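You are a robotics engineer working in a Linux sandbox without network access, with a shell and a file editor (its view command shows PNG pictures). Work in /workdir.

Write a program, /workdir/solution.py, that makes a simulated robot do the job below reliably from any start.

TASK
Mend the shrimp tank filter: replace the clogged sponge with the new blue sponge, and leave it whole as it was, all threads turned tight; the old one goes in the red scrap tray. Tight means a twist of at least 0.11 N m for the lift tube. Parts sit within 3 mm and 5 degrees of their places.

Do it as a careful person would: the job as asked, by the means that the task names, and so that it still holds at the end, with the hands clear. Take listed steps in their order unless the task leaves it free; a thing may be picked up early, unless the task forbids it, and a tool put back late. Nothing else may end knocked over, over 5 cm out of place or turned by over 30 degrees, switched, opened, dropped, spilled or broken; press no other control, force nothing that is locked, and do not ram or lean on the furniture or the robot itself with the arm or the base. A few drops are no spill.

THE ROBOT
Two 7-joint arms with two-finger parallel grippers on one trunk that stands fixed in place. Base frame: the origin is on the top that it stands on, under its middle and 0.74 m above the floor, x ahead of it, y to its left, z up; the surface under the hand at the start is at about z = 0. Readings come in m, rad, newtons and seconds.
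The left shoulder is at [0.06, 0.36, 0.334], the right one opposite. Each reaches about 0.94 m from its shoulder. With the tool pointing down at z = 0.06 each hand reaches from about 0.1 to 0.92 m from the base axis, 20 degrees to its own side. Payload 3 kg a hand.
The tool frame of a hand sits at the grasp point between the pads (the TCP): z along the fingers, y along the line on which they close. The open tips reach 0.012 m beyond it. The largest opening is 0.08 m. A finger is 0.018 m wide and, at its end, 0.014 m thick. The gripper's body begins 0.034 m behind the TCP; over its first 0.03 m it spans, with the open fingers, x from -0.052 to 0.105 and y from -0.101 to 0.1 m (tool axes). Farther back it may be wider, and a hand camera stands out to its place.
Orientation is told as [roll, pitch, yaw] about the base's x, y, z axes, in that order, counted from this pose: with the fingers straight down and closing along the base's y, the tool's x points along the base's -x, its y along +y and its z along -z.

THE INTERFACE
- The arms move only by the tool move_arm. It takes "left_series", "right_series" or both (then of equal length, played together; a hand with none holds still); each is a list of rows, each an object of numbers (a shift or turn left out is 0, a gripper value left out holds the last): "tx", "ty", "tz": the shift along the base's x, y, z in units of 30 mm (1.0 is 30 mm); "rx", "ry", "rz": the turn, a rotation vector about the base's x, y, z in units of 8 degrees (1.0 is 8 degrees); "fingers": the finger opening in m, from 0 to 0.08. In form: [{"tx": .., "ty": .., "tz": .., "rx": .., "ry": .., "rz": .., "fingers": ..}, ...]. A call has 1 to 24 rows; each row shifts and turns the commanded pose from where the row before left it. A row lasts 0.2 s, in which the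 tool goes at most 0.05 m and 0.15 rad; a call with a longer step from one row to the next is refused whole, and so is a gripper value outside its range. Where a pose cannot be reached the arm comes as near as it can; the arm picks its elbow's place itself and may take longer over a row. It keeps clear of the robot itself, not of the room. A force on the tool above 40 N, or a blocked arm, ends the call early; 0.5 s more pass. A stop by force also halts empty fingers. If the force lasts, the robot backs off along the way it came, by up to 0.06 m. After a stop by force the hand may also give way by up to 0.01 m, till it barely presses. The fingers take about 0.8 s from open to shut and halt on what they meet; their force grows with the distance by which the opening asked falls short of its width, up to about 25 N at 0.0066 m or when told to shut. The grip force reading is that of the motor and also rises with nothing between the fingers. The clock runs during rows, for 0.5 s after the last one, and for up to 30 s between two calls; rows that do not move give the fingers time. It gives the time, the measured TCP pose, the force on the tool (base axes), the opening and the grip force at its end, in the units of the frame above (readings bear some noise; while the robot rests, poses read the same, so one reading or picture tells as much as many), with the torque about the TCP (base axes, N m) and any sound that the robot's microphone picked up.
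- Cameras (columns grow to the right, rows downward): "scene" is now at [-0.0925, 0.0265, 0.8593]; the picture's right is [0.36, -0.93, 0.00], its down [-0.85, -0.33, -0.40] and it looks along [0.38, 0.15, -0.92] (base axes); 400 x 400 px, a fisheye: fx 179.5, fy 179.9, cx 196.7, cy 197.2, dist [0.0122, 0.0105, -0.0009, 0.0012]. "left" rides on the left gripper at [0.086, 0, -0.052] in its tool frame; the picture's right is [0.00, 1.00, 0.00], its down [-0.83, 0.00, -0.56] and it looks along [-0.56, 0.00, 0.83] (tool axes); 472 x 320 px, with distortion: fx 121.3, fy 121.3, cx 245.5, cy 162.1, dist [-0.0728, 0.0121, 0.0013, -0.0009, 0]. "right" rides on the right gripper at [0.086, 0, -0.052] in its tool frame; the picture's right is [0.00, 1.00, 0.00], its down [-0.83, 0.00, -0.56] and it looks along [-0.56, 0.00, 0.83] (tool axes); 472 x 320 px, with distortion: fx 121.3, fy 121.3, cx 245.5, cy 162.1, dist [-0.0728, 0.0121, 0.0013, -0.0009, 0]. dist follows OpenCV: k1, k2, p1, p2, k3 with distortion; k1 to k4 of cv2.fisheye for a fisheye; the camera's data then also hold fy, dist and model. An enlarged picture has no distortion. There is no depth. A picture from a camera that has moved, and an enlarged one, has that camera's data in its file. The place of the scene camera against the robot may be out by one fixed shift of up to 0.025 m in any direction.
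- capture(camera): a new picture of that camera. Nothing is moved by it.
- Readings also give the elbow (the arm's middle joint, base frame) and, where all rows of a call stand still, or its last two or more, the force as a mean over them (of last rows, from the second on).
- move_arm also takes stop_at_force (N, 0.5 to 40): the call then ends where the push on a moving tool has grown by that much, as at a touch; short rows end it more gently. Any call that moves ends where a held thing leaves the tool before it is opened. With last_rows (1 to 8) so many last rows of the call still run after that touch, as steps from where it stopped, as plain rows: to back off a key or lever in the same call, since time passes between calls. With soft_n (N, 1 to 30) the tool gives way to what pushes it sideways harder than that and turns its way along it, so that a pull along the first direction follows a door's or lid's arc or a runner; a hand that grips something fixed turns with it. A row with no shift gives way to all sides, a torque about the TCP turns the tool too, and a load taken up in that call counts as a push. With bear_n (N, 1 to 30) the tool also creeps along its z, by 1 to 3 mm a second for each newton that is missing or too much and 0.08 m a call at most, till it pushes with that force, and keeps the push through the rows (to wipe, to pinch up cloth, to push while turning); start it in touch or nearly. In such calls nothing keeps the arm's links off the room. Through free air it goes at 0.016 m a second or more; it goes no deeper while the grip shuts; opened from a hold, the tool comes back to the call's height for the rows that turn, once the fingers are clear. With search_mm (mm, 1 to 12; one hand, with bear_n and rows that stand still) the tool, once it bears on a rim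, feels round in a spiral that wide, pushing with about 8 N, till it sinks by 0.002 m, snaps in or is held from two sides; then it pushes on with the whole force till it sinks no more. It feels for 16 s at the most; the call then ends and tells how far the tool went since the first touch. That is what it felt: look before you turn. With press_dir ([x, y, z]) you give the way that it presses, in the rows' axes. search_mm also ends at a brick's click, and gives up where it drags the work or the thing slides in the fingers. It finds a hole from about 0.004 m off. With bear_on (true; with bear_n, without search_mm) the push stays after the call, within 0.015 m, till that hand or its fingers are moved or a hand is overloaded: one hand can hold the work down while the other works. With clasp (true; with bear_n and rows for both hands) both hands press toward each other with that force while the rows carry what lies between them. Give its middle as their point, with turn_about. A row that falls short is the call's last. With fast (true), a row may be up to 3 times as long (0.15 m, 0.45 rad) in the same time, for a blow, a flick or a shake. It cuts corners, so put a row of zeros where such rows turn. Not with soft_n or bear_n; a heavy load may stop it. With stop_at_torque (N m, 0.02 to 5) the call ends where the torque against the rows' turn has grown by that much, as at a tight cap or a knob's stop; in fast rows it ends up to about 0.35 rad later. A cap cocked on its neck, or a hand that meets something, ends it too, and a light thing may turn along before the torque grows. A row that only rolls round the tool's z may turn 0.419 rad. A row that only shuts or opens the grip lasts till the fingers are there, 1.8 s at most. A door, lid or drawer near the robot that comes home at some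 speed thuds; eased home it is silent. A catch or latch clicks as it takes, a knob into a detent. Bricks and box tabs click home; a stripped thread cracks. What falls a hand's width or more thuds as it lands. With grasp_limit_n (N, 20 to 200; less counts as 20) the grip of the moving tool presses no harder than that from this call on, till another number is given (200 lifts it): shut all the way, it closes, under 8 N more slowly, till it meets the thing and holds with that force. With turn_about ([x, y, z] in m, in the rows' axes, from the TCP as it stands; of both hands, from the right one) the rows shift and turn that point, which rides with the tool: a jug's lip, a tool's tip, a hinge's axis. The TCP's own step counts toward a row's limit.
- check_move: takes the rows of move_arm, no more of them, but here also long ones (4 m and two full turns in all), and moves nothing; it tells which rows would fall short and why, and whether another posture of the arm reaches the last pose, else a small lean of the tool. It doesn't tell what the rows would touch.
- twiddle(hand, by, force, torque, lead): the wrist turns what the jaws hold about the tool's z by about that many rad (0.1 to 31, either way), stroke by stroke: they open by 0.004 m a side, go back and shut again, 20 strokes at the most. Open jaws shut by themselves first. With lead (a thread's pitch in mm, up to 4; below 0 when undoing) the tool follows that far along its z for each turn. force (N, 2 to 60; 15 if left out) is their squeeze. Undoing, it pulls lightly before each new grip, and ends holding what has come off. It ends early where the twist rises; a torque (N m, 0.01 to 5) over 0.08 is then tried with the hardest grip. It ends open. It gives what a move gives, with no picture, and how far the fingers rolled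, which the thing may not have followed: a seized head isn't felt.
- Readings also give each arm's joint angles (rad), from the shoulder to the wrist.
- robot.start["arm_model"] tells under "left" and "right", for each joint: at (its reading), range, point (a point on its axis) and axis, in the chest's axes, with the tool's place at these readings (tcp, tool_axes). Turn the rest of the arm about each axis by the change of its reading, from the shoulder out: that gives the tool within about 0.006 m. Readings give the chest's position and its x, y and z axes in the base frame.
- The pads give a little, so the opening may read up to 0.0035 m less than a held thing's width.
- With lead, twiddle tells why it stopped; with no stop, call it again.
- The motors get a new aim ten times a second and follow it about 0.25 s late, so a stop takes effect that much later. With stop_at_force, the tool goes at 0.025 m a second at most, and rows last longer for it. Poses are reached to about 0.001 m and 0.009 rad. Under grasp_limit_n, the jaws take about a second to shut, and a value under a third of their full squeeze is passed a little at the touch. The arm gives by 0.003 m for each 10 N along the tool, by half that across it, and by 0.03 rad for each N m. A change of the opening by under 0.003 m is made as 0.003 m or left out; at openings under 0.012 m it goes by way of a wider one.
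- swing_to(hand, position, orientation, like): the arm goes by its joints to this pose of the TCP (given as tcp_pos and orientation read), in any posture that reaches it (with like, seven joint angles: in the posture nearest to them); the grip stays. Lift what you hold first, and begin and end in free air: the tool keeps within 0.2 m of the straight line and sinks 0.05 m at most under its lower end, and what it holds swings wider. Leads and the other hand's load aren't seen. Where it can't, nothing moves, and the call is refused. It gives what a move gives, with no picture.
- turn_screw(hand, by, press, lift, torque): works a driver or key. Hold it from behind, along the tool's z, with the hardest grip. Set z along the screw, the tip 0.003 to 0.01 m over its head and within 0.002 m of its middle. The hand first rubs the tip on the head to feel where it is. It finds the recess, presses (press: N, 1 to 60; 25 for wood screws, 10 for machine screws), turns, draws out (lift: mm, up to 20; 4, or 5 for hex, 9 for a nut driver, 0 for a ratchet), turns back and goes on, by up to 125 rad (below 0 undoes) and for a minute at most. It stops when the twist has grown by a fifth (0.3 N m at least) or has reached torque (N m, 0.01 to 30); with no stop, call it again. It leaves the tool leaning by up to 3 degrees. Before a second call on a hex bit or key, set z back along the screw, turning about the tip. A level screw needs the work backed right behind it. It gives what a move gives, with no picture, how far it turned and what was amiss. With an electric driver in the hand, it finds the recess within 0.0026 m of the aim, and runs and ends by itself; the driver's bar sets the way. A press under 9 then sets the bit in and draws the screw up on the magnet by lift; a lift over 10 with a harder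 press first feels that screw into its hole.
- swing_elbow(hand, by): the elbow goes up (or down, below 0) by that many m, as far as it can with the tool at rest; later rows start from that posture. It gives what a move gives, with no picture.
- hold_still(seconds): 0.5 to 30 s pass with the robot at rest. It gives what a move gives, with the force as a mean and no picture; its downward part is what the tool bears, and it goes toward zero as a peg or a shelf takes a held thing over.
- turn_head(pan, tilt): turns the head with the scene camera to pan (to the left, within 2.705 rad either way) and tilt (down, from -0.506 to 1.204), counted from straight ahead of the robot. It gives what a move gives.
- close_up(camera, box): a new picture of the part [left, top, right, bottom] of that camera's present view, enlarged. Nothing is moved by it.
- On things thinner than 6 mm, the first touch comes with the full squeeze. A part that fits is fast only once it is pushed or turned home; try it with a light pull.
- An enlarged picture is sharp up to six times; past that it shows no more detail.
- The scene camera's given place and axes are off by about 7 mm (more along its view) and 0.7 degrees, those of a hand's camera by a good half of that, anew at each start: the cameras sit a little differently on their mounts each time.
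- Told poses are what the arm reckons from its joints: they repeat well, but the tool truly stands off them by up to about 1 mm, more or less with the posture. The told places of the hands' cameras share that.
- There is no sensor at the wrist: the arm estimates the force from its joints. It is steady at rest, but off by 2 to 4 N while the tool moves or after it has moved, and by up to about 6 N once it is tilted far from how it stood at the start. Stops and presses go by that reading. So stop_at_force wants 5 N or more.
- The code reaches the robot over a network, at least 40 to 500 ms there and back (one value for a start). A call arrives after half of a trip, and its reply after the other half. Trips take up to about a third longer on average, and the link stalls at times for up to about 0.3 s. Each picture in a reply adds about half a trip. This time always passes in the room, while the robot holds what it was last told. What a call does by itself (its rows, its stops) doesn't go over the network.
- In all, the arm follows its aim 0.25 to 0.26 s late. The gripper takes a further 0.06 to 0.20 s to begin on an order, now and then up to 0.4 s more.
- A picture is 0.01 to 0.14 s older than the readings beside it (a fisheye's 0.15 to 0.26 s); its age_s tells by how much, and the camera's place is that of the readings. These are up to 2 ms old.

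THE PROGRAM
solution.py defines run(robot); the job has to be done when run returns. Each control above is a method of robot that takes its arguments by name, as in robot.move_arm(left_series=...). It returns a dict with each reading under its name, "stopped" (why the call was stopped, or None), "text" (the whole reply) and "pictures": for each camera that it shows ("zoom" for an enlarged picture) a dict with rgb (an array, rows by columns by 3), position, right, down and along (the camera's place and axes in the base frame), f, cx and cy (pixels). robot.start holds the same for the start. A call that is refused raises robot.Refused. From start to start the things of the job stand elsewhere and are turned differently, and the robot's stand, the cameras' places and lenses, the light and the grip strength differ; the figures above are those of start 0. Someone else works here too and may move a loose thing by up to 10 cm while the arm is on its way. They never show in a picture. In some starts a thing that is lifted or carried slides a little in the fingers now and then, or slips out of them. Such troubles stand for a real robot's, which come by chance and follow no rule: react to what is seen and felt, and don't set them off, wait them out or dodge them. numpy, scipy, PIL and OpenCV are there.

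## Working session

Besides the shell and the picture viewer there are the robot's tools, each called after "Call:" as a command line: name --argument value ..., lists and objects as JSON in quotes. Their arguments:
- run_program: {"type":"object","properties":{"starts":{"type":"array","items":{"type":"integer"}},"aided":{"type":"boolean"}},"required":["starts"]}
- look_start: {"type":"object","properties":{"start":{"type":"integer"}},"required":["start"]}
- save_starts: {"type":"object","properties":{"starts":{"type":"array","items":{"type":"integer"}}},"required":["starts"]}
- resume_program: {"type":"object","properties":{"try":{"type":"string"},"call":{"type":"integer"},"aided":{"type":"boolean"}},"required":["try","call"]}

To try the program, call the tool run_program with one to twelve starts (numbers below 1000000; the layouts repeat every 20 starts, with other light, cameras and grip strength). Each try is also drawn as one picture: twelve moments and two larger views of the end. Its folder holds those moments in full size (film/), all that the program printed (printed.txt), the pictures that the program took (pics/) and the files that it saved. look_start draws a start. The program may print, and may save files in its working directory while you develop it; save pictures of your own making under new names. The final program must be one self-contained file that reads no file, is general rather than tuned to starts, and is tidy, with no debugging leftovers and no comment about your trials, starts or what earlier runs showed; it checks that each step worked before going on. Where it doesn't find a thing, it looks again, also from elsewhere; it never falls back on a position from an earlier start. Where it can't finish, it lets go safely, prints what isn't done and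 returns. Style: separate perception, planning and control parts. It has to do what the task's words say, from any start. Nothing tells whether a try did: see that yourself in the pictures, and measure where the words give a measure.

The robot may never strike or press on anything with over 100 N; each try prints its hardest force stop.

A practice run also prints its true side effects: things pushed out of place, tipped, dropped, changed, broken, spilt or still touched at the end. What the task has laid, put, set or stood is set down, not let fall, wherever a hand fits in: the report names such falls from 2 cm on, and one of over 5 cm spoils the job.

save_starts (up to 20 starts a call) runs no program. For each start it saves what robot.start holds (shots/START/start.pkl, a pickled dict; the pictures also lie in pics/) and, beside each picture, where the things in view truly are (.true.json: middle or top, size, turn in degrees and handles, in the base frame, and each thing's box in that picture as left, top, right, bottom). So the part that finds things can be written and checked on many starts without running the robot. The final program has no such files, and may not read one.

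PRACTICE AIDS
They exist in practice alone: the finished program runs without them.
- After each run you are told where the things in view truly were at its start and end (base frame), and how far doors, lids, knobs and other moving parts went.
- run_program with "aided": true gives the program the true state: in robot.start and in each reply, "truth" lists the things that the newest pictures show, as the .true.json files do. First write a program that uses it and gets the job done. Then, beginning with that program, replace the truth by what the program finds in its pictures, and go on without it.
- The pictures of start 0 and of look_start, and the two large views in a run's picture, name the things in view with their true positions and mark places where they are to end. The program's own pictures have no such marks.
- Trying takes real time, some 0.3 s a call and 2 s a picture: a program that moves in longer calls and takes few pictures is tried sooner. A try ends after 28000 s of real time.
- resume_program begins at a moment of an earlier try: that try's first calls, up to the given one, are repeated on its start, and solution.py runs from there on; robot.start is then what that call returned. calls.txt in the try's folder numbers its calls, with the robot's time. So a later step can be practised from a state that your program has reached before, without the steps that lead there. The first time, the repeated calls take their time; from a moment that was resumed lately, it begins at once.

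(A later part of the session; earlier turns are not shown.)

```bash
cd /workdir && ls && cat src/a_head.py && cat src/b1_fit.py
```

```text
dev.py
devv.py
ik_study.py
kin.py
lib0.py
mont.py
ortho.py
pics
runs
shots
solution.py
src
start0
summ.py
t_dims.py
t_dims2.py
t_fit.py
t_map.py
t_rims.py
v
"""Mends the shrimp tank filter with the right arm.

The lift tube is unscrewed, the top plate and the white sponge are laid aside, the clogged sponge goes
into the scrap tray, and the filter is built up again round the blue sponge and screwed tight.
Everything is found with the right hand's camera. Lengths are in m, angles in rad, in the base frame.
"""
import math
from collections import namedtuple

import cv2
import numpy as np
from scipy import ndimage
from scipy.spatial.transform import Rotation

# ======================================================================================
# The things and the hand
# ======================================================================================

UP = np.array([0.0, 0.0, 1.0])
deg = math.radians

# A turned shape about its z axis. Solids are (bore, radius, bottom, top), rims (radius, height).
Shape = namedtuple("Shape", "solids rims")
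# How a part is taken: the TCP's height over its underside and distance short of its axis, the hand's
# tilt, and the opening to come with, to hold with on the stem and to carry with.
Grip = namedtuple("Grip", "height short tilt wide on_stem carry")
# A part of the filter; seat is the height of its underside when it is in its place.
Part = namedtuple("Part", "name colour radius height seat shape grip")
# A shape in the room: the middle of its underside, and its axes as columns.
Body = namedtuple("Body", "shape pos axes")
# The hand: the TCP, the azimuth of the tool's x, and the fingers' tilt from straight down toward it.
Pose = namedtuple("Pose", "pos heading tilt")

BORE = 0.0088
STEM_TOP = 0.136
SHOULDER = 0.119
THREAD_PITCH = 0.003
THREAD_LENGTH = 0.008
TRAY_HALF = np.array([0.07, 0.06])
TRAY_RIM, TRAY_FLOOR = 0.03, 0.004


def sponge(name, colour, height, seat, grip_height):
    low, high = 0.001, height - 0.001
    shape = Shape(((BORE, 0.028, low, high),), ((0.028, low), (0.028, high), (BORE, 0.0), (BORE, height)))
    return Part(name, colour, 0.028, height, seat, shape, Grip(grip_height, 0.003, deg(45), 0.08, 0.052, 0.046))


OLD = sponge("clogged sponge", "brown", 0.036, 0.044, 0.026)
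NEW = sponge("blue sponge", "blue", 0.036, 0.044, 0.025)
WHITE = sponge("white sponge", "white", 0.026, 0.080, 0.020)
PLATE = Part("top plate", "black", 0.028, 0.016, 0.106,
             Shape(((BORE, 0.028, 0.0, 0.004), (BORE, 0.015, 0.004, 0.016)),
                   ((0.028, 0.0), (0.028, 0.004), (0.015, 0.016), (BORE, 0.016))),
             Grip(0.0185, 0.0, 0.0, 0.06, 0.0, 0.0))
TUBE = Part("lift tube", "green", 0.016, 0.070, 0.122,
            Shape(((0.0, 0.0157, 0.0, 0.014), (0.0, 0.0105, 0.014, 0.070)),
                  ((0.0157, 0.0), (0.0157, 0.014), (0.0105, 0.070), (0.0075, 0.070))),
            Grip(0.048, 0.0, 0.0, 0.05, 0.0, 0.0))
FOOT = Shape(((0.0, 0.058, 0.004, 0.006), (0.0, 0.028, 0.020, 0.044), (0.0, 0.008, 0.044, SHOULDER),
              (0.0, 0.0057, SHOULDER, 0.135)),
             ((0.058, 0.006), (0.028, 0.044), (0.008, SHOULDER), (0.0048, STEM_TOP)))


class Setback(Exception):
    """A step went wrong in a way that a new look and a new attempt may mend."""


def wrap(angle):
    return (angle + math.pi) % (2 * math.pi) - math.pi


def level(azimuth):
    return np.array([math.cos(azimuth), math.sin(azimuth), 0.0])


def turned(rotvec):
    return Rotation.from_rotvec(rotvec).as_matrix()


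def span(a, b):
    """The distance between points as seen from above."""
    return np.linalg.norm((np.asarray(a) - b)[..., :2], axis=-1)


def tool_axes(heading, tilt):
    x = math.cos(tilt) * level(heading) + math.sin(tilt) * UP
    z = math.sin(tilt) * level(heading) - math.cos(tilt) * UP
    return np.column_stack([x, np.cross(z, x), z])


def standing(shape, pos):
    return Body(shape, np.asarray(pos, float), np.eye(3))


def hull_points(body):
    """Points all round the outside of a body."""
    a = np.linspace(0, 2 * math.pi, 16, endpoint=False)
    rings = [np.c_[r * np.cos(a), r * np.sin(a), np.full(len(a), z)]
             for _, r, bottom, top in body.shape.solids for z in (bottom, (bottom + top) / 2, top)]
    return body.pos + np.vstack(rings) @ body.axes.T


def hand_boxes(opening):
    """Boxes round the fingers, palm, camera and wrist, as x, y and z ranges in the tool frame."""
    half = opening / 2
    boxes = []
    for side in (-1, 1):
        boxes.append(((-0.009, 0.009), sorted((side * half, side * (half + 0.014))), (-0.010, 0.012)))
        boxes.append(((-0.011, 0.011), sorted((side * half, side * (half + 0.028))), (-0.034, -0.010)))
    boxes += [((-0.020, 0.020), (-0.103, 0.103), (-0.060, -0.034)),
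              ((-0.030, 0.030), (-0.103, 0.103), (-0.100, -0.060)),
              ((-0.052, -0.028), (-0.017, 0.017), (-0.085, -0.047)),
              ((0.020, 0.073), (-0.015, 0.015), (-0.085, -0.060)),
              ((0.073, 0.108), (-0.022, 0.022), (-0.085, -0.049)),
              ((-0.046, 0.046), (-0.090, 0.090), (-0.140, -0.100)),
              ((-0.060, 0.060), (-0.060, 0.060), (-0.270, -0.140))]
    return np.array(boxes)


# ======================================================================================
# Perception
# ======================================================================================

# The result of laying a model on a picture: where it is and how well its edges match, from 0 to 1.
Match = namedtuple("Match", "body score")


def sample(image, pixels):
    """The image's values at pixels given as an array of (column, row) pairs."""
    pixels = pixels.astype(np.float32)
    grid = pixels.reshape(len(pixels), -1, 2)
    values = cv2.remap(image, grid[..., 0], grid[..., 1], cv2.INTER_LINEAR, borderMode=cv2.BORDER_REPLICATE)
    return values.reshape(pixels.shape[:-1] + image.shape[2:])


class View:
    """One picture of the hand's camera, and how the hand stood for it."""

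    def __init__(self, picture, tool_pos, tool_frame, opening, mount):
        self.picture = picture
        self.tool_pos, self.tool_frame, self.opening = tool_pos, tool_frame, opening
        self.image = cv2.GaussianBlur(np.asarray(picture["rgb"], np.float32), (0, 0), 0.9)
        self.size = np.array(self.image.shape[1::-1])
        self.grains = {}
        self.seat_camera(mount)

    def seat_camera(self, mount):
        """Corrects the told place of the camera by the mount's shift and turn, in the camera's axes."""
        told = np.column_stack([self.picture[k] for k in ("right", "down", "along")])
        self.pos = self.picture["position"] + told @ mount[:3]
        self.axes = told @ turned(mount[3:])

    def project(self, points):
        p = self.picture
        local = (points - self.pos) @ self.axes
        x, y = (np.clip(local[..., k] / np.maximum(local[..., 2], 1e-4), -3.0, 3.0) for k in (0, 1))
        if p.get("dist") is not None:
            k1, k2, p1, p2, k3 = p["dist"]
            rr = x * x + y * y
            gain = 1 + rr * (k1 + rr * (k2 + rr * k3))
            x, y = x * gain + 2 * p1 * x * y + p2 * (rr + 2 * x * x), y * gain + 2 * p2 * x * y + p1 * (rr + 2 * y * y)
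        return np.stack([p["cx"] + p["f"] * x, p["cy"] + p.get("fy", p["f"]) * y], -1)

    def scale(self, point):
        """Pixels to the metre at a point."""
        return self.picture["f"] / max((point - self.pos) @ self.axes[:, 2], 0.02)

    def shows(self, points, bodies=()):
        """Which points lie in the frame and are hidden neither by the hand nor by the bodies."""
        pixels = self.project(points)
        seen = ((pixels > 2) & (pixels < self.size - 3)).all(1)
        start = (points - self.tool_pos) @ self.tool_frame
        ray = (self.pos - points) @ self.tool_frame + 1e-9
        for box in hand_boxes(self.opening)[:6]:
            a, b = (box[:, 0] - 0.002 - start) / ray, (box[:, 1] + 0.002 - start) / ray
            seen &= np.minimum(a, b).max(1).clip(0) >= np.maximum(a, b).min(1).clip(None, 1)
        for body in bodies:
            inverse = np.linalg.inv(body.axes).T
            start, ray = (points - body.pos) @ inverse, (self.pos - points) @ inverse + 1e-9
            nearest = -(start[:, :2] * ray[:, :2]).sum(1) / (ray[:, :2] ** 2).sum(1)
            for bore, radius, bottom, top in body.shape.solids:
                enter, leave = np.sort([(z - start[:, 2]) / ray[:, 2] for z in (bottom + 2e-4, top - 2e-4)], 0).clip(0, 1)
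                off = [span(start + t[:, None] * ray, 0) for t in (enter, leave, np.clip(nearest, enter, leave))]
                seen &= ~((leave > enter) & (off[2] < radius - 2e-4) & (np.maximum(off[0], off[1]) > bore + 2e-4))
        return seen

    def grain(self, blur):
        """At each pixel the direction of the edge there, as a doubled angle, shrunk where it is faint."""
        blur = max(1, round(blur))
        if blur not in self.grains:
            image = np.sqrt(self.image + 4) * 16
            dx, dy = (cv2.Sobel(image, -1, *order, scale=1 / 8) for order in ((1, 0), (0, 1)))
            tensor = np.dstack([(dx * dx - dy * dy).sum(2), (2 * dx * dy).sum(2), (dx * dx + dy * dy).sum(2)])
            tensor = cv2.GaussianBlur(tensor, (0, 0), blur)
            self.grains[blur] = tensor[..., :2] / (tensor[..., 2:] + 3 * np.median(tensor[..., 2]))
        return self.grains[blur]


def outline(view, body, others=()):
    """The visible rims and side lines of a body: points and their tangents, in the body's own frame."""
    points, tangents = [], []
    for radius, height in body.shape.rims:
        a = np.linspace(0, 2 * math.pi, int(24 + 1400 * radius), endpoint=False)
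        points.append(np.c_[radius * np.cos(a), radius * np.sin(a), np.full(len(a), height)])
        tangents.append(np.c_[-np.sin(a), np.cos(a), np.zeros(len(a))])
    eye = np.linalg.solve(body.axes, view.pos - body.pos)
    for _, radius, bottom, top in body.shape.solids:
        steep = span(eye, 0) / np.linalg.norm(eye - UP * top)
        heights = np.linspace(bottom, top, int((top - bottom) * steep / 0.002) + 2)[1:-1]
        if span(eye, 0) > 1.2 * radius and len(heights):
            for side in (-1, 1):
                a = math.atan2(eye[1], eye[0]) + side * math.acos(radius / span(eye, 0))
                points.append(radius * level(a) + heights[:, None] * UP)
                tangents.append(np.tile(UP, (len(heights), 1)))
    points, tangents = np.vstack(points), np.vstack(tangents)
    seen = view.shows(body.pos + points @ body.axes.T, [body, *others])
    return points[seen], tangents[seen]


def trace(view, bodies, blockers=()):
    """The bodies' outlines in a view: own-frame points for each body, room points, pixel normals."""
    own, points, tips = [], [], []
    for k, body in enumerate(bodies):
        local, tangents = outline(view, body, [*bodies[:k], *bodies[k + 1:], *blockers])
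        own.append(local)
        points.append(body.pos + local @ body.axes.T)
        tips.append(points[-1] + 1e-4 * tangents @ body.axes.T)
    points = np.vstack(points)
    along = view.project(np.vstack(tips)) - view.project(points)
    return own, points, np.c_[along[:, 1], -along[:, 0]] / (np.linalg.norm(along, axis=1, keepdims=True) + 1e-12)


def edge_scores(view, bodies, shifts, blur, blockers=()):
    """How well the picture's edges run along the bodies' outline, for each shift of the bodies."""
    _, points, normals = trace(view, bodies, blockers)
    if len(points) < 15:
        return np.zeros(len(shifts))
    grain = sample(view.grain(blur * view.scale(points.mean(0))), view.project(points + shifts[:, None]))
    doubled = np.c_[normals[:, 0] ** 2 - normals[:, 1] ** 2, 2 * normals[:, 0] * normals[:, 1]]
    return (grain * doubled).sum(2).mean(1)


def shift_grid(reach, step, *directions):
    ticks = np.arange(-reach, reach + step / 2, step)
    return np.stack(np.meshgrid(*[ticks] * len(directions)), -1).reshape(-1, len(directions)) @ np.array(directions)


def find_edges(view, pixels, normals, reach):
    """The strongest nearby edge along each normal, to a fraction of a pixel, and its weight."""
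    steps = np.arange(-math.ceil(reach) - 1, math.ceil(reach) + 1.1, 0.5)
    line = pixels[:, None] + steps[:, None] * normals[:, None]
    sideways = normals[:, None, ::-1] * [1, -1]
    profile = sum(sample(view.image, line + k * sideways) for k in (-1.5, 0.0, 1.5)) / 3
    slope = np.linalg.norm(profile[:, 2:] - profile[:, :-2], axis=2)
    before, at, after = slope[:, :-2], slope[:, 1:-1], slope[:, 2:]
    merit = np.where((at >= before) & (at > after), at, 0) * np.exp(-(steps[2:-2] / reach) ** 2)
    pick = np.arange(len(pixels)), merit.argmax(1)
    offset = steps[2:-2][pick[1]] + 0.25 * (before - after)[pick] / np.minimum((before - 2 * at + after)[pick], -1e-6)
    weight = np.where(merit[pick] > 0, at[pick] ** 2 / (at[pick] ** 2 + 9), 0)
    return pixels + np.where(weight > 0, offset, 0)[:, None] * normals, weight


def fit_edges(views, place, spread, blockers=(), reaches=(0.002, 0.001, 0.0006, 0.0004)):
    """Finds the numbers for which place(numbers, k), a list of bodies, lies on the edges of view k.

    The numbers start at zero and are expected within their spread.
    """
    spread = np.array(spread, float)
    x = np.zeros(len(spread))
    for reach in reaches:
        marks = []
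        for k, view in enumerate(views):
            own, points, normals = trace(view, place(x * spread, k), blockers)
            if len(points) >= 15:
                pixels = max(1.5, reach * view.scale(points.mean(0)))
                marks.append((k, own, normals, pixels / 3, *find_edges(view, view.project(points), normals, pixels)))
        if not marks:
            break

        def misses(y):
            found = []
            for k, own, normals, unit, edges, _ in marks:
                points = np.vstack([b.pos + local @ b.axes.T for b, local in zip(place(y * spread, k), own)])
                found.append(((views[k].project(points) - edges) * normals).sum(1) / unit)
            return np.concatenate(found)

        miss = misses(x)
        slopes = np.column_stack([(misses(x + 0.01 * e) - miss) / 0.01 for e in np.eye(len(x))])
        step = np.zeros(len(x))
        for _ in range(6):
            weight = 0.3 * np.concatenate([m[5] for m in marks]) / (1 + (miss + slopes @ step) ** 2)
            step = -np.linalg.solve((slopes.T * weight) @ slopes + np.eye(len(x)), (slopes.T * weight) @ miss + x)
        x = x + step
    return x * spread


def judged(view, bodies, blockers=()):
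    return Match(bodies[0], edge_scores(view, bodies, np.zeros((1, 3)), 0.0, blockers)[0])


def moved(bodies, shift):
    return [b._replace(pos=b.pos + shift) for b in bodies]


def fit_level(view, bodies, reach, blockers=(), rise=1e-6):
    """Slides bodies over the table, by up to reach, until they lie on the picture's edges."""
    step = max(0.001, 1 / view.scale(bodies[0].pos), reach / 12)
    shifts = shift_grid(reach, step, level(0), level(math.pi / 2))
    bodies = moved(bodies, shifts[edge_scores(view, bodies, shifts, 0.7 * step, blockers).argmax()])
    shift = fit_edges([view], lambda x, _: moved(bodies, x), [0.003, 0.003, rise], blockers)
    return judged(view, moved(bodies, shift), blockers)


def fit_held(view, part, guess, blockers=(), wide=False):
    """Finds a part between the fingers, where it may have slid or turned about the line of the grip."""
    x, y, z = view.tool_frame.T
    axis = guess.axes[:, 2] - y * (guess.axes[:, 2] @ y)
    axis /= np.linalg.norm(axis)
    squash = min(1.0, view.opening / (2 * part.radius)) if part.grip.carry else 1.0

    def posed(shift, lean, roll=0.0, wider=0.0, longer=0.0):
        turn = turned(y * lean + np.cross(y, axis) * roll)
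        axes = turn @ np.column_stack([np.cross(y, axis) * (1 + longer), y * (squash + wider), axis])
        return Body(part.shape, view.tool_pos + shift + turn @ (guess.pos - view.tool_pos), axes)

    shifts = shift_grid(0.016 if wide else 0.004, 0.001, x, z)
    leans = np.arange(-deg(40), deg(41), deg(5)) if wide else [0.0]
    scores = np.array([edge_scores(view, [posed(0, lean)], shifts, 0.0007, blockers) for lean in leans])
    soft = 0.02 if part.grip.carry else 1e-6
    matches = []
    for k in np.argsort(-scores.max(1))[:3]:
        shift, lean = shifts[scores[k].argmax()], leans[k]
        place = lambda v, _: [posed(shift + view.tool_frame @ v[:3], lean + v[3], *v[4:])]
        numbers = fit_edges([view], place, [0.003, 0.002, 0.003, 0.05, 0.01, soft, soft], blockers)
        matches.append(judged(view, place(numbers, 0), blockers))
    return max(matches, key=lambda m: m.score)


def filter_bodies(pos, stack):
    return [standing(FOOT, pos)] + [standing(p.shape, pos + UP * p.seat) for p in stack]


def fit_mount(views, bodies):
    """Finds how the camera truly sits on the hand from several views of bodies that stand still.

    Each view may be off by a little on its own, as the arm's told poses are.
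    """
    starts = [fit_level(view, bodies, 0.012).body.pos - bodies[0].pos for view in views]
    fade = [1.0]

    def place(x, k):
        views[k].seat_camera(x[:6])
        return moved(bodies, np.r_[x[6:8], 0] + x[8 + 3 * k:11 + 3 * k])

    spread = [0.003] * 3 + [0.006] * 3 + [0.01] * 2 + [0.0003] * (3 * len(views))
    x = fit_edges(views, place, spread, reaches=(0.006, 0.004, 0.003, 0.002, 0.001, 0.0006, 0.0004, 0.0004))
    return x[:6], [judged(view, place(x, k)) for k, view in enumerate(views)]
```

```bash
cd /workdir && cat src/c_plan.py && cat src/d_arm.py
```

```text
def hand_boxes(opening):
    half = opening / 2
    boxes = [((-0.020, 0.020), (-0.103, 0.103), (-0.060, -0.034)),
             ((-0.030, 0.030), (-0.103, 0.103), (-0.100, -0.060)),
             ((-0.052, -0.028), (-0.017, 0.017), (-0.085, -0.047)),
             ((0.020, 0.073), (-0.015, 0.015), (-0.085, -0.060)),
             ((0.073, 0.108), (-0.022, 0.022), (-0.085, -0.049)),
             ((-0.046, 0.046), (-0.090, 0.090), (-0.140, -0.100)),
             ((-0.060, 0.060), (-0.060, 0.060), (-0.270, -0.140))]
    for s in (-1, 1):
        boxes.append(((-0.009, 0.009), sorted((s * half, s * (half + 0.014))), (-0.010, 0.012)))
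        boxes.append(((-0.011, 0.011), sorted((s * half, s * (half + 0.028))), (-0.034, -0.010)))
    return np.array(boxes)

def box_points(box, step=0.012):
    ticks = [np.linspace(lo, hi, int(math.ceil((hi - lo) / step)) + 1) for lo, hi in box]
    grid = np.stack(np.meshgrid(*ticks, indexing="ij"), -1)
    skin = np.ones(grid.shape[:3], bool)
    skin[1:-1, 1:-1, 1:-1] = False
    return grid[skin]

def hand_points(opening):
    return np.vstack([box_points(b, 0.03 if b[2][0] < -0.12 else 0.012) for b in hand_boxes(opening)])

def corner(a, b):
    return np.hypot(np.maximum(a, 0), np.maximum(b, 0)) + np.minimum(np.maximum(a, b), 0)

class World:
    def __init__(self, start):
        chest = np.array(start["chest position"])
        self.left_shoulder = chest + start["arm_model"]["left"]["point"][0]
        self.right_shoulder = chest + start["arm_model"]["right"]["point"][0]
        self.table = None
        self.filter = None
        self.stack = [OLD, WHITE, PLATE, TUBE]
        self.loose = {}
        self.tray = None

    def posts(self, ignore=()):
        posts = [(self.left_shoulder, 0.065, 0.42)]
        if self.filter is not None and "filter" not in ignore:
            top = max([0.044] + [p.seat + p.height for p in self.stack if p is not TUBE])
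            posts += [(self.filter, 0.058, 0.02), (self.filter, 0.028, top), (self.filter, 0.008, STEM_TOP)]
            if TUBE in self.stack:
                posts.append((self.filter, TUBE.radius, TUBE.seat + TUBE.height))
        for part, pos in self.loose.items():
            if part not in ignore:
                posts.append((pos, part.radius, pos[2] + part.height))
        return posts

    def clearance(self, points, ignore=()):
        gaps = [corner(np.linalg.norm(points[:, :2] - c[:2], axis=1) - r, points[:, 2] - top).min()
                for c, r, top in self.posts(ignore)]
        if self.tray is not None and "tray" not in ignore:
            local = np.abs((points - self.tray[0]) @ np.column_stack([flat(self.tray[1]), flat(self.tray[1] + math.pi / 2)]))
            out = np.maximum(local[:, 0] - 0.07, local[:, 1] - 0.06)
            gaps.append(corner(np.maximum(out, -0.005 - out), points[:, 2] - 0.03).min())
        if self.table is not None:
            room = self.table.room_at(points)
            gaps.append(np.maximum((points[:, 2] + 2 * room) / math.sqrt(5), points[:, 2] - 0.28).min())
        return min(gaps)

    def bearing(self, pos):
        return math.atan2(pos[1] - self.right_shoulder[1], pos[0] - self.right_shoulder[0])

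def between(a, b, u):
    return Pose(a.pos + u * (b.pos - a.pos), a.heading + u * (b.heading - a.heading), a.tilt + u * (b.tilt - a.tilt))

def raised(pose, dz):
    return pose._replace(pos=pose.pos + dz * UP)

def gap_along(world, poses, cloud, ignore=()):
    gap = 1.0
    for a, b in zip(poses, poses[1:]):
        n = 1 + int(max(np.linalg.norm(b.pos - a.pos) / 0.015, (abs(b.heading - a.heading) + abs(b.tilt - a.tilt)) / 0.15))
        for u in np.linspace(0, 1, n + 1):
            p = between(a, b, u)
            gap = min(gap, world.clearance(p.pos + cloud @ tool_axes(p.heading, p.tilt).T, ignore))
    return gap

def clear_routes(world, start, goal, cloud, ignore=()):
    ends = min(gap_along(world, [p, p], cloud, ignore) for p in (start, goal))
    wanted = min(0.02, ends - 0.002)
    low, high = sorted((start.pos[2], goal.pos[2]))
    for z in list(np.arange(low, high, 0.03)) + list(np.arange(high, max(high, 0.33) + 0.03, 0.03)):
        a, b = (raised(p, max(0, z - p.pos[2])) for p in (start, goal))
        aside = between(a, b, 0.5).pos
        outward = (aside - world.left_shoulder) * [1, 1, 0]
        aside = aside + outward * max(0, 0.26 / np.linalg.norm(outward) - 1)
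        for turn in ([], [b._replace(pos=a.pos)], [a._replace(pos=b.pos)], [a._replace(pos=aside), b._replace(pos=aside)]):
            route = [a] + turn + [b, goal]
            if gap_along(world, [start] + route, cloud, ignore) >= wanted:
                yield [q for p, q in zip([start] + route, route) if apart(p, q)]

def apart(a, b):
    return np.linalg.norm(a.pos - b.pos) > 1e-6 or abs(a.heading - b.heading) + abs(a.tilt - b.tilt) > 1e-6

def rank_grips(world, pos, tilt, opening, rise, ignore):
    cloud = hand_points(opening)
    best = 75 if tilt else 95
    ranked = []
    for turn in range(40, 321, 10) if tilt else range(80, 351, 10):
        pose = Pose(pos, world.bearing(pos) + math.radians(turn), tilt)
        gap = gap_along(world, [raised(pose, rise), pose], cloud, ignore)
        ranked.append((min(gap, 0.022) - 4e-5 * abs(turn - best), gap, pose))
    ranked.sort(key=lambda r: -r[0])
    return [(gap, pose) for _, gap, pose in ranked]

def choose_spot(world, part):
    spots = world.table.cells()
    room = world.table.room_at(spots)
    reach = np.linalg.norm(spots[:, :2] - world.right_shoulder[:2], axis=1)
    away = lambda c: np.linalg.norm(spots[:, :2] - c[:2], axis=1)
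    margins = [room - 0.11, reach - 0.36, 0.72 - reach, away(world.left_shoulder) - 0.24, away(np.zeros(3)) - 0.21,
               away(world.filter) - 0.16, away(world.tray[0]) - (0.16 if part is TUBE else 0.14)]
    for other, pos in world.loose.items():
        if other is not part:
            margins.append(away(pos) - (0.15 if TUBE in (part, other) else 0.125))
    cost = away(world.filter) - 20 * np.minimum(np.min(margins, axis=0), 0)
    return spots[cost.argmin()]

FINGERS_DOWN = np.diag([-1.0, 1.0, -1.0])

def row(shift, turn):
    values = np.r_[shift / 0.03, np.degrees(turn) / 8]
    return dict(zip(("tx", "ty", "tz", "rx", "ry", "rz"), map(float, values)))

class Arm:
    def __init__(self, robot):
        self.robot = robot
        self.reading = robot.start
        self.aim = Pose(None, math.pi, 0.0)
        self.sync()

    @property
    def pos(self):
        return np.array(self.reading["right_tcp_pos"])

    @property
    def axes(self):
        return Rotation.from_euler("xyz", self.reading["right_orientation"]).as_matrix() @ FINGERS_DOWN

    @property
    def opening(self):
        return self.reading["right_opening"]

    @property
    def force(self):
        return np.array(self.reading.get("right_mean force", self.reading["right_force"]))

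    def sync(self):
        axes = self.aim_axes = self.axes
        heading = self.aim.heading + wrap(math.atan2(axes[0, 1], -axes[1, 1]) - self.aim.heading)
        self.aim = Pose(self.pos, heading, math.atan2(axes[2, 0], -axes[2, 2]))

    def rows_through(self, poses):
        rows, pos, axes = [], self.aim.pos, self.aim_axes
        for pose in poses:
            new = tool_axes(pose.heading, pose.tilt)
            rows.append(row(pose.pos - pos, Rotation.from_matrix(new @ axes.T).as_rotvec()))
            pos, axes = pose.pos, new
        return rows

    def can_reach(self, poses):
        steps, last = [], self.aim
        for pose in poses:
            n = 1 + int(abs(pose.heading - last.heading) / 2.0)
            steps += [between(last, pose, (k + 1) / n) for k in range(n)]
            last = pose
        return "fall short" not in self.robot.check_move(right_series=self.rows_through(steps))["text"]

    def play(self, poses, rest=0, **options):
        rows = self.rows_through(poses) + [{}] * rest
        for first in range(0, len(rows), 24):
            self.reading = self.robot.move_arm(right_series=rows[first:first + 24], **options)
            if self.reading["stopped"]:
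                self.sync()
                return self.reading["stopped"]
        self.aim, self.aim_axes = poses[-1], tool_axes(poses[-1].heading, poses[-1].tilt)
        return None

    def line(self, goal, speed=0.18, spin=0.65, **options):
        turn = math.hypot(goal.heading - self.aim.heading, goal.tilt - self.aim.tilt)
        n = 1 + int(max(np.linalg.norm(goal.pos - self.aim.pos) / speed, turn / spin) / 0.2)
        steps = np.ones(n)
        if n > 3:
            steps = np.r_[0.4, steps, 0.4]
        return self.play([between(self.aim, goal, u) for u in np.cumsum(steps) / steps.sum()], **options)

    def miss(self, goal):
        turn = Rotation.from_matrix(tool_axes(goal.heading, goal.tilt) @ self.axes.T).magnitude()
        return np.linalg.norm(goal.pos - self.pos), turn

    def fingers(self, opening):
        for _ in range(2):
            self.reading = self.robot.move_arm(right_series=[{"fingers": opening}])
            if not self.reading["stopped"]:
                return
            self.sync()

    def stow_left(self, azimuth):
        start = self.robot.start
        model = start["arm_model"]["left"]
        joints = [-azimuth, -0.25, 0.0, 0.7, 0.0, 1.9, 0.0]
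        axes, pos = np.array(model["tool_axes"]).T, np.array(model["tcp"])
        for k in reversed(range(7)):
            turn = Rotation.from_rotvec(np.array(model["axis"][k]) * (joints[k] - model["at"][k])).as_matrix()
            axes, pos = turn @ axes, turn @ (pos - model["point"][k]) + model["point"][k]
        self.reading = self.robot.swing_to(
            hand="left", position=(pos + start["chest position"]).tolist(),
            orientation=Rotation.from_matrix(axes @ FINGERS_DOWN).as_euler("xyz").tolist(), like=joints)

    def draw_in_left(self, shoulder):
        shift = shoulder + [0.30, -0.03, 0.17] - self.reading["left_tcp_pos"]
        n = 1 + int(np.linalg.norm(shift) / 0.03)
        self.reading = self.robot.move_arm(left_series=[row(shift / n, np.zeros(3))] * n)
```

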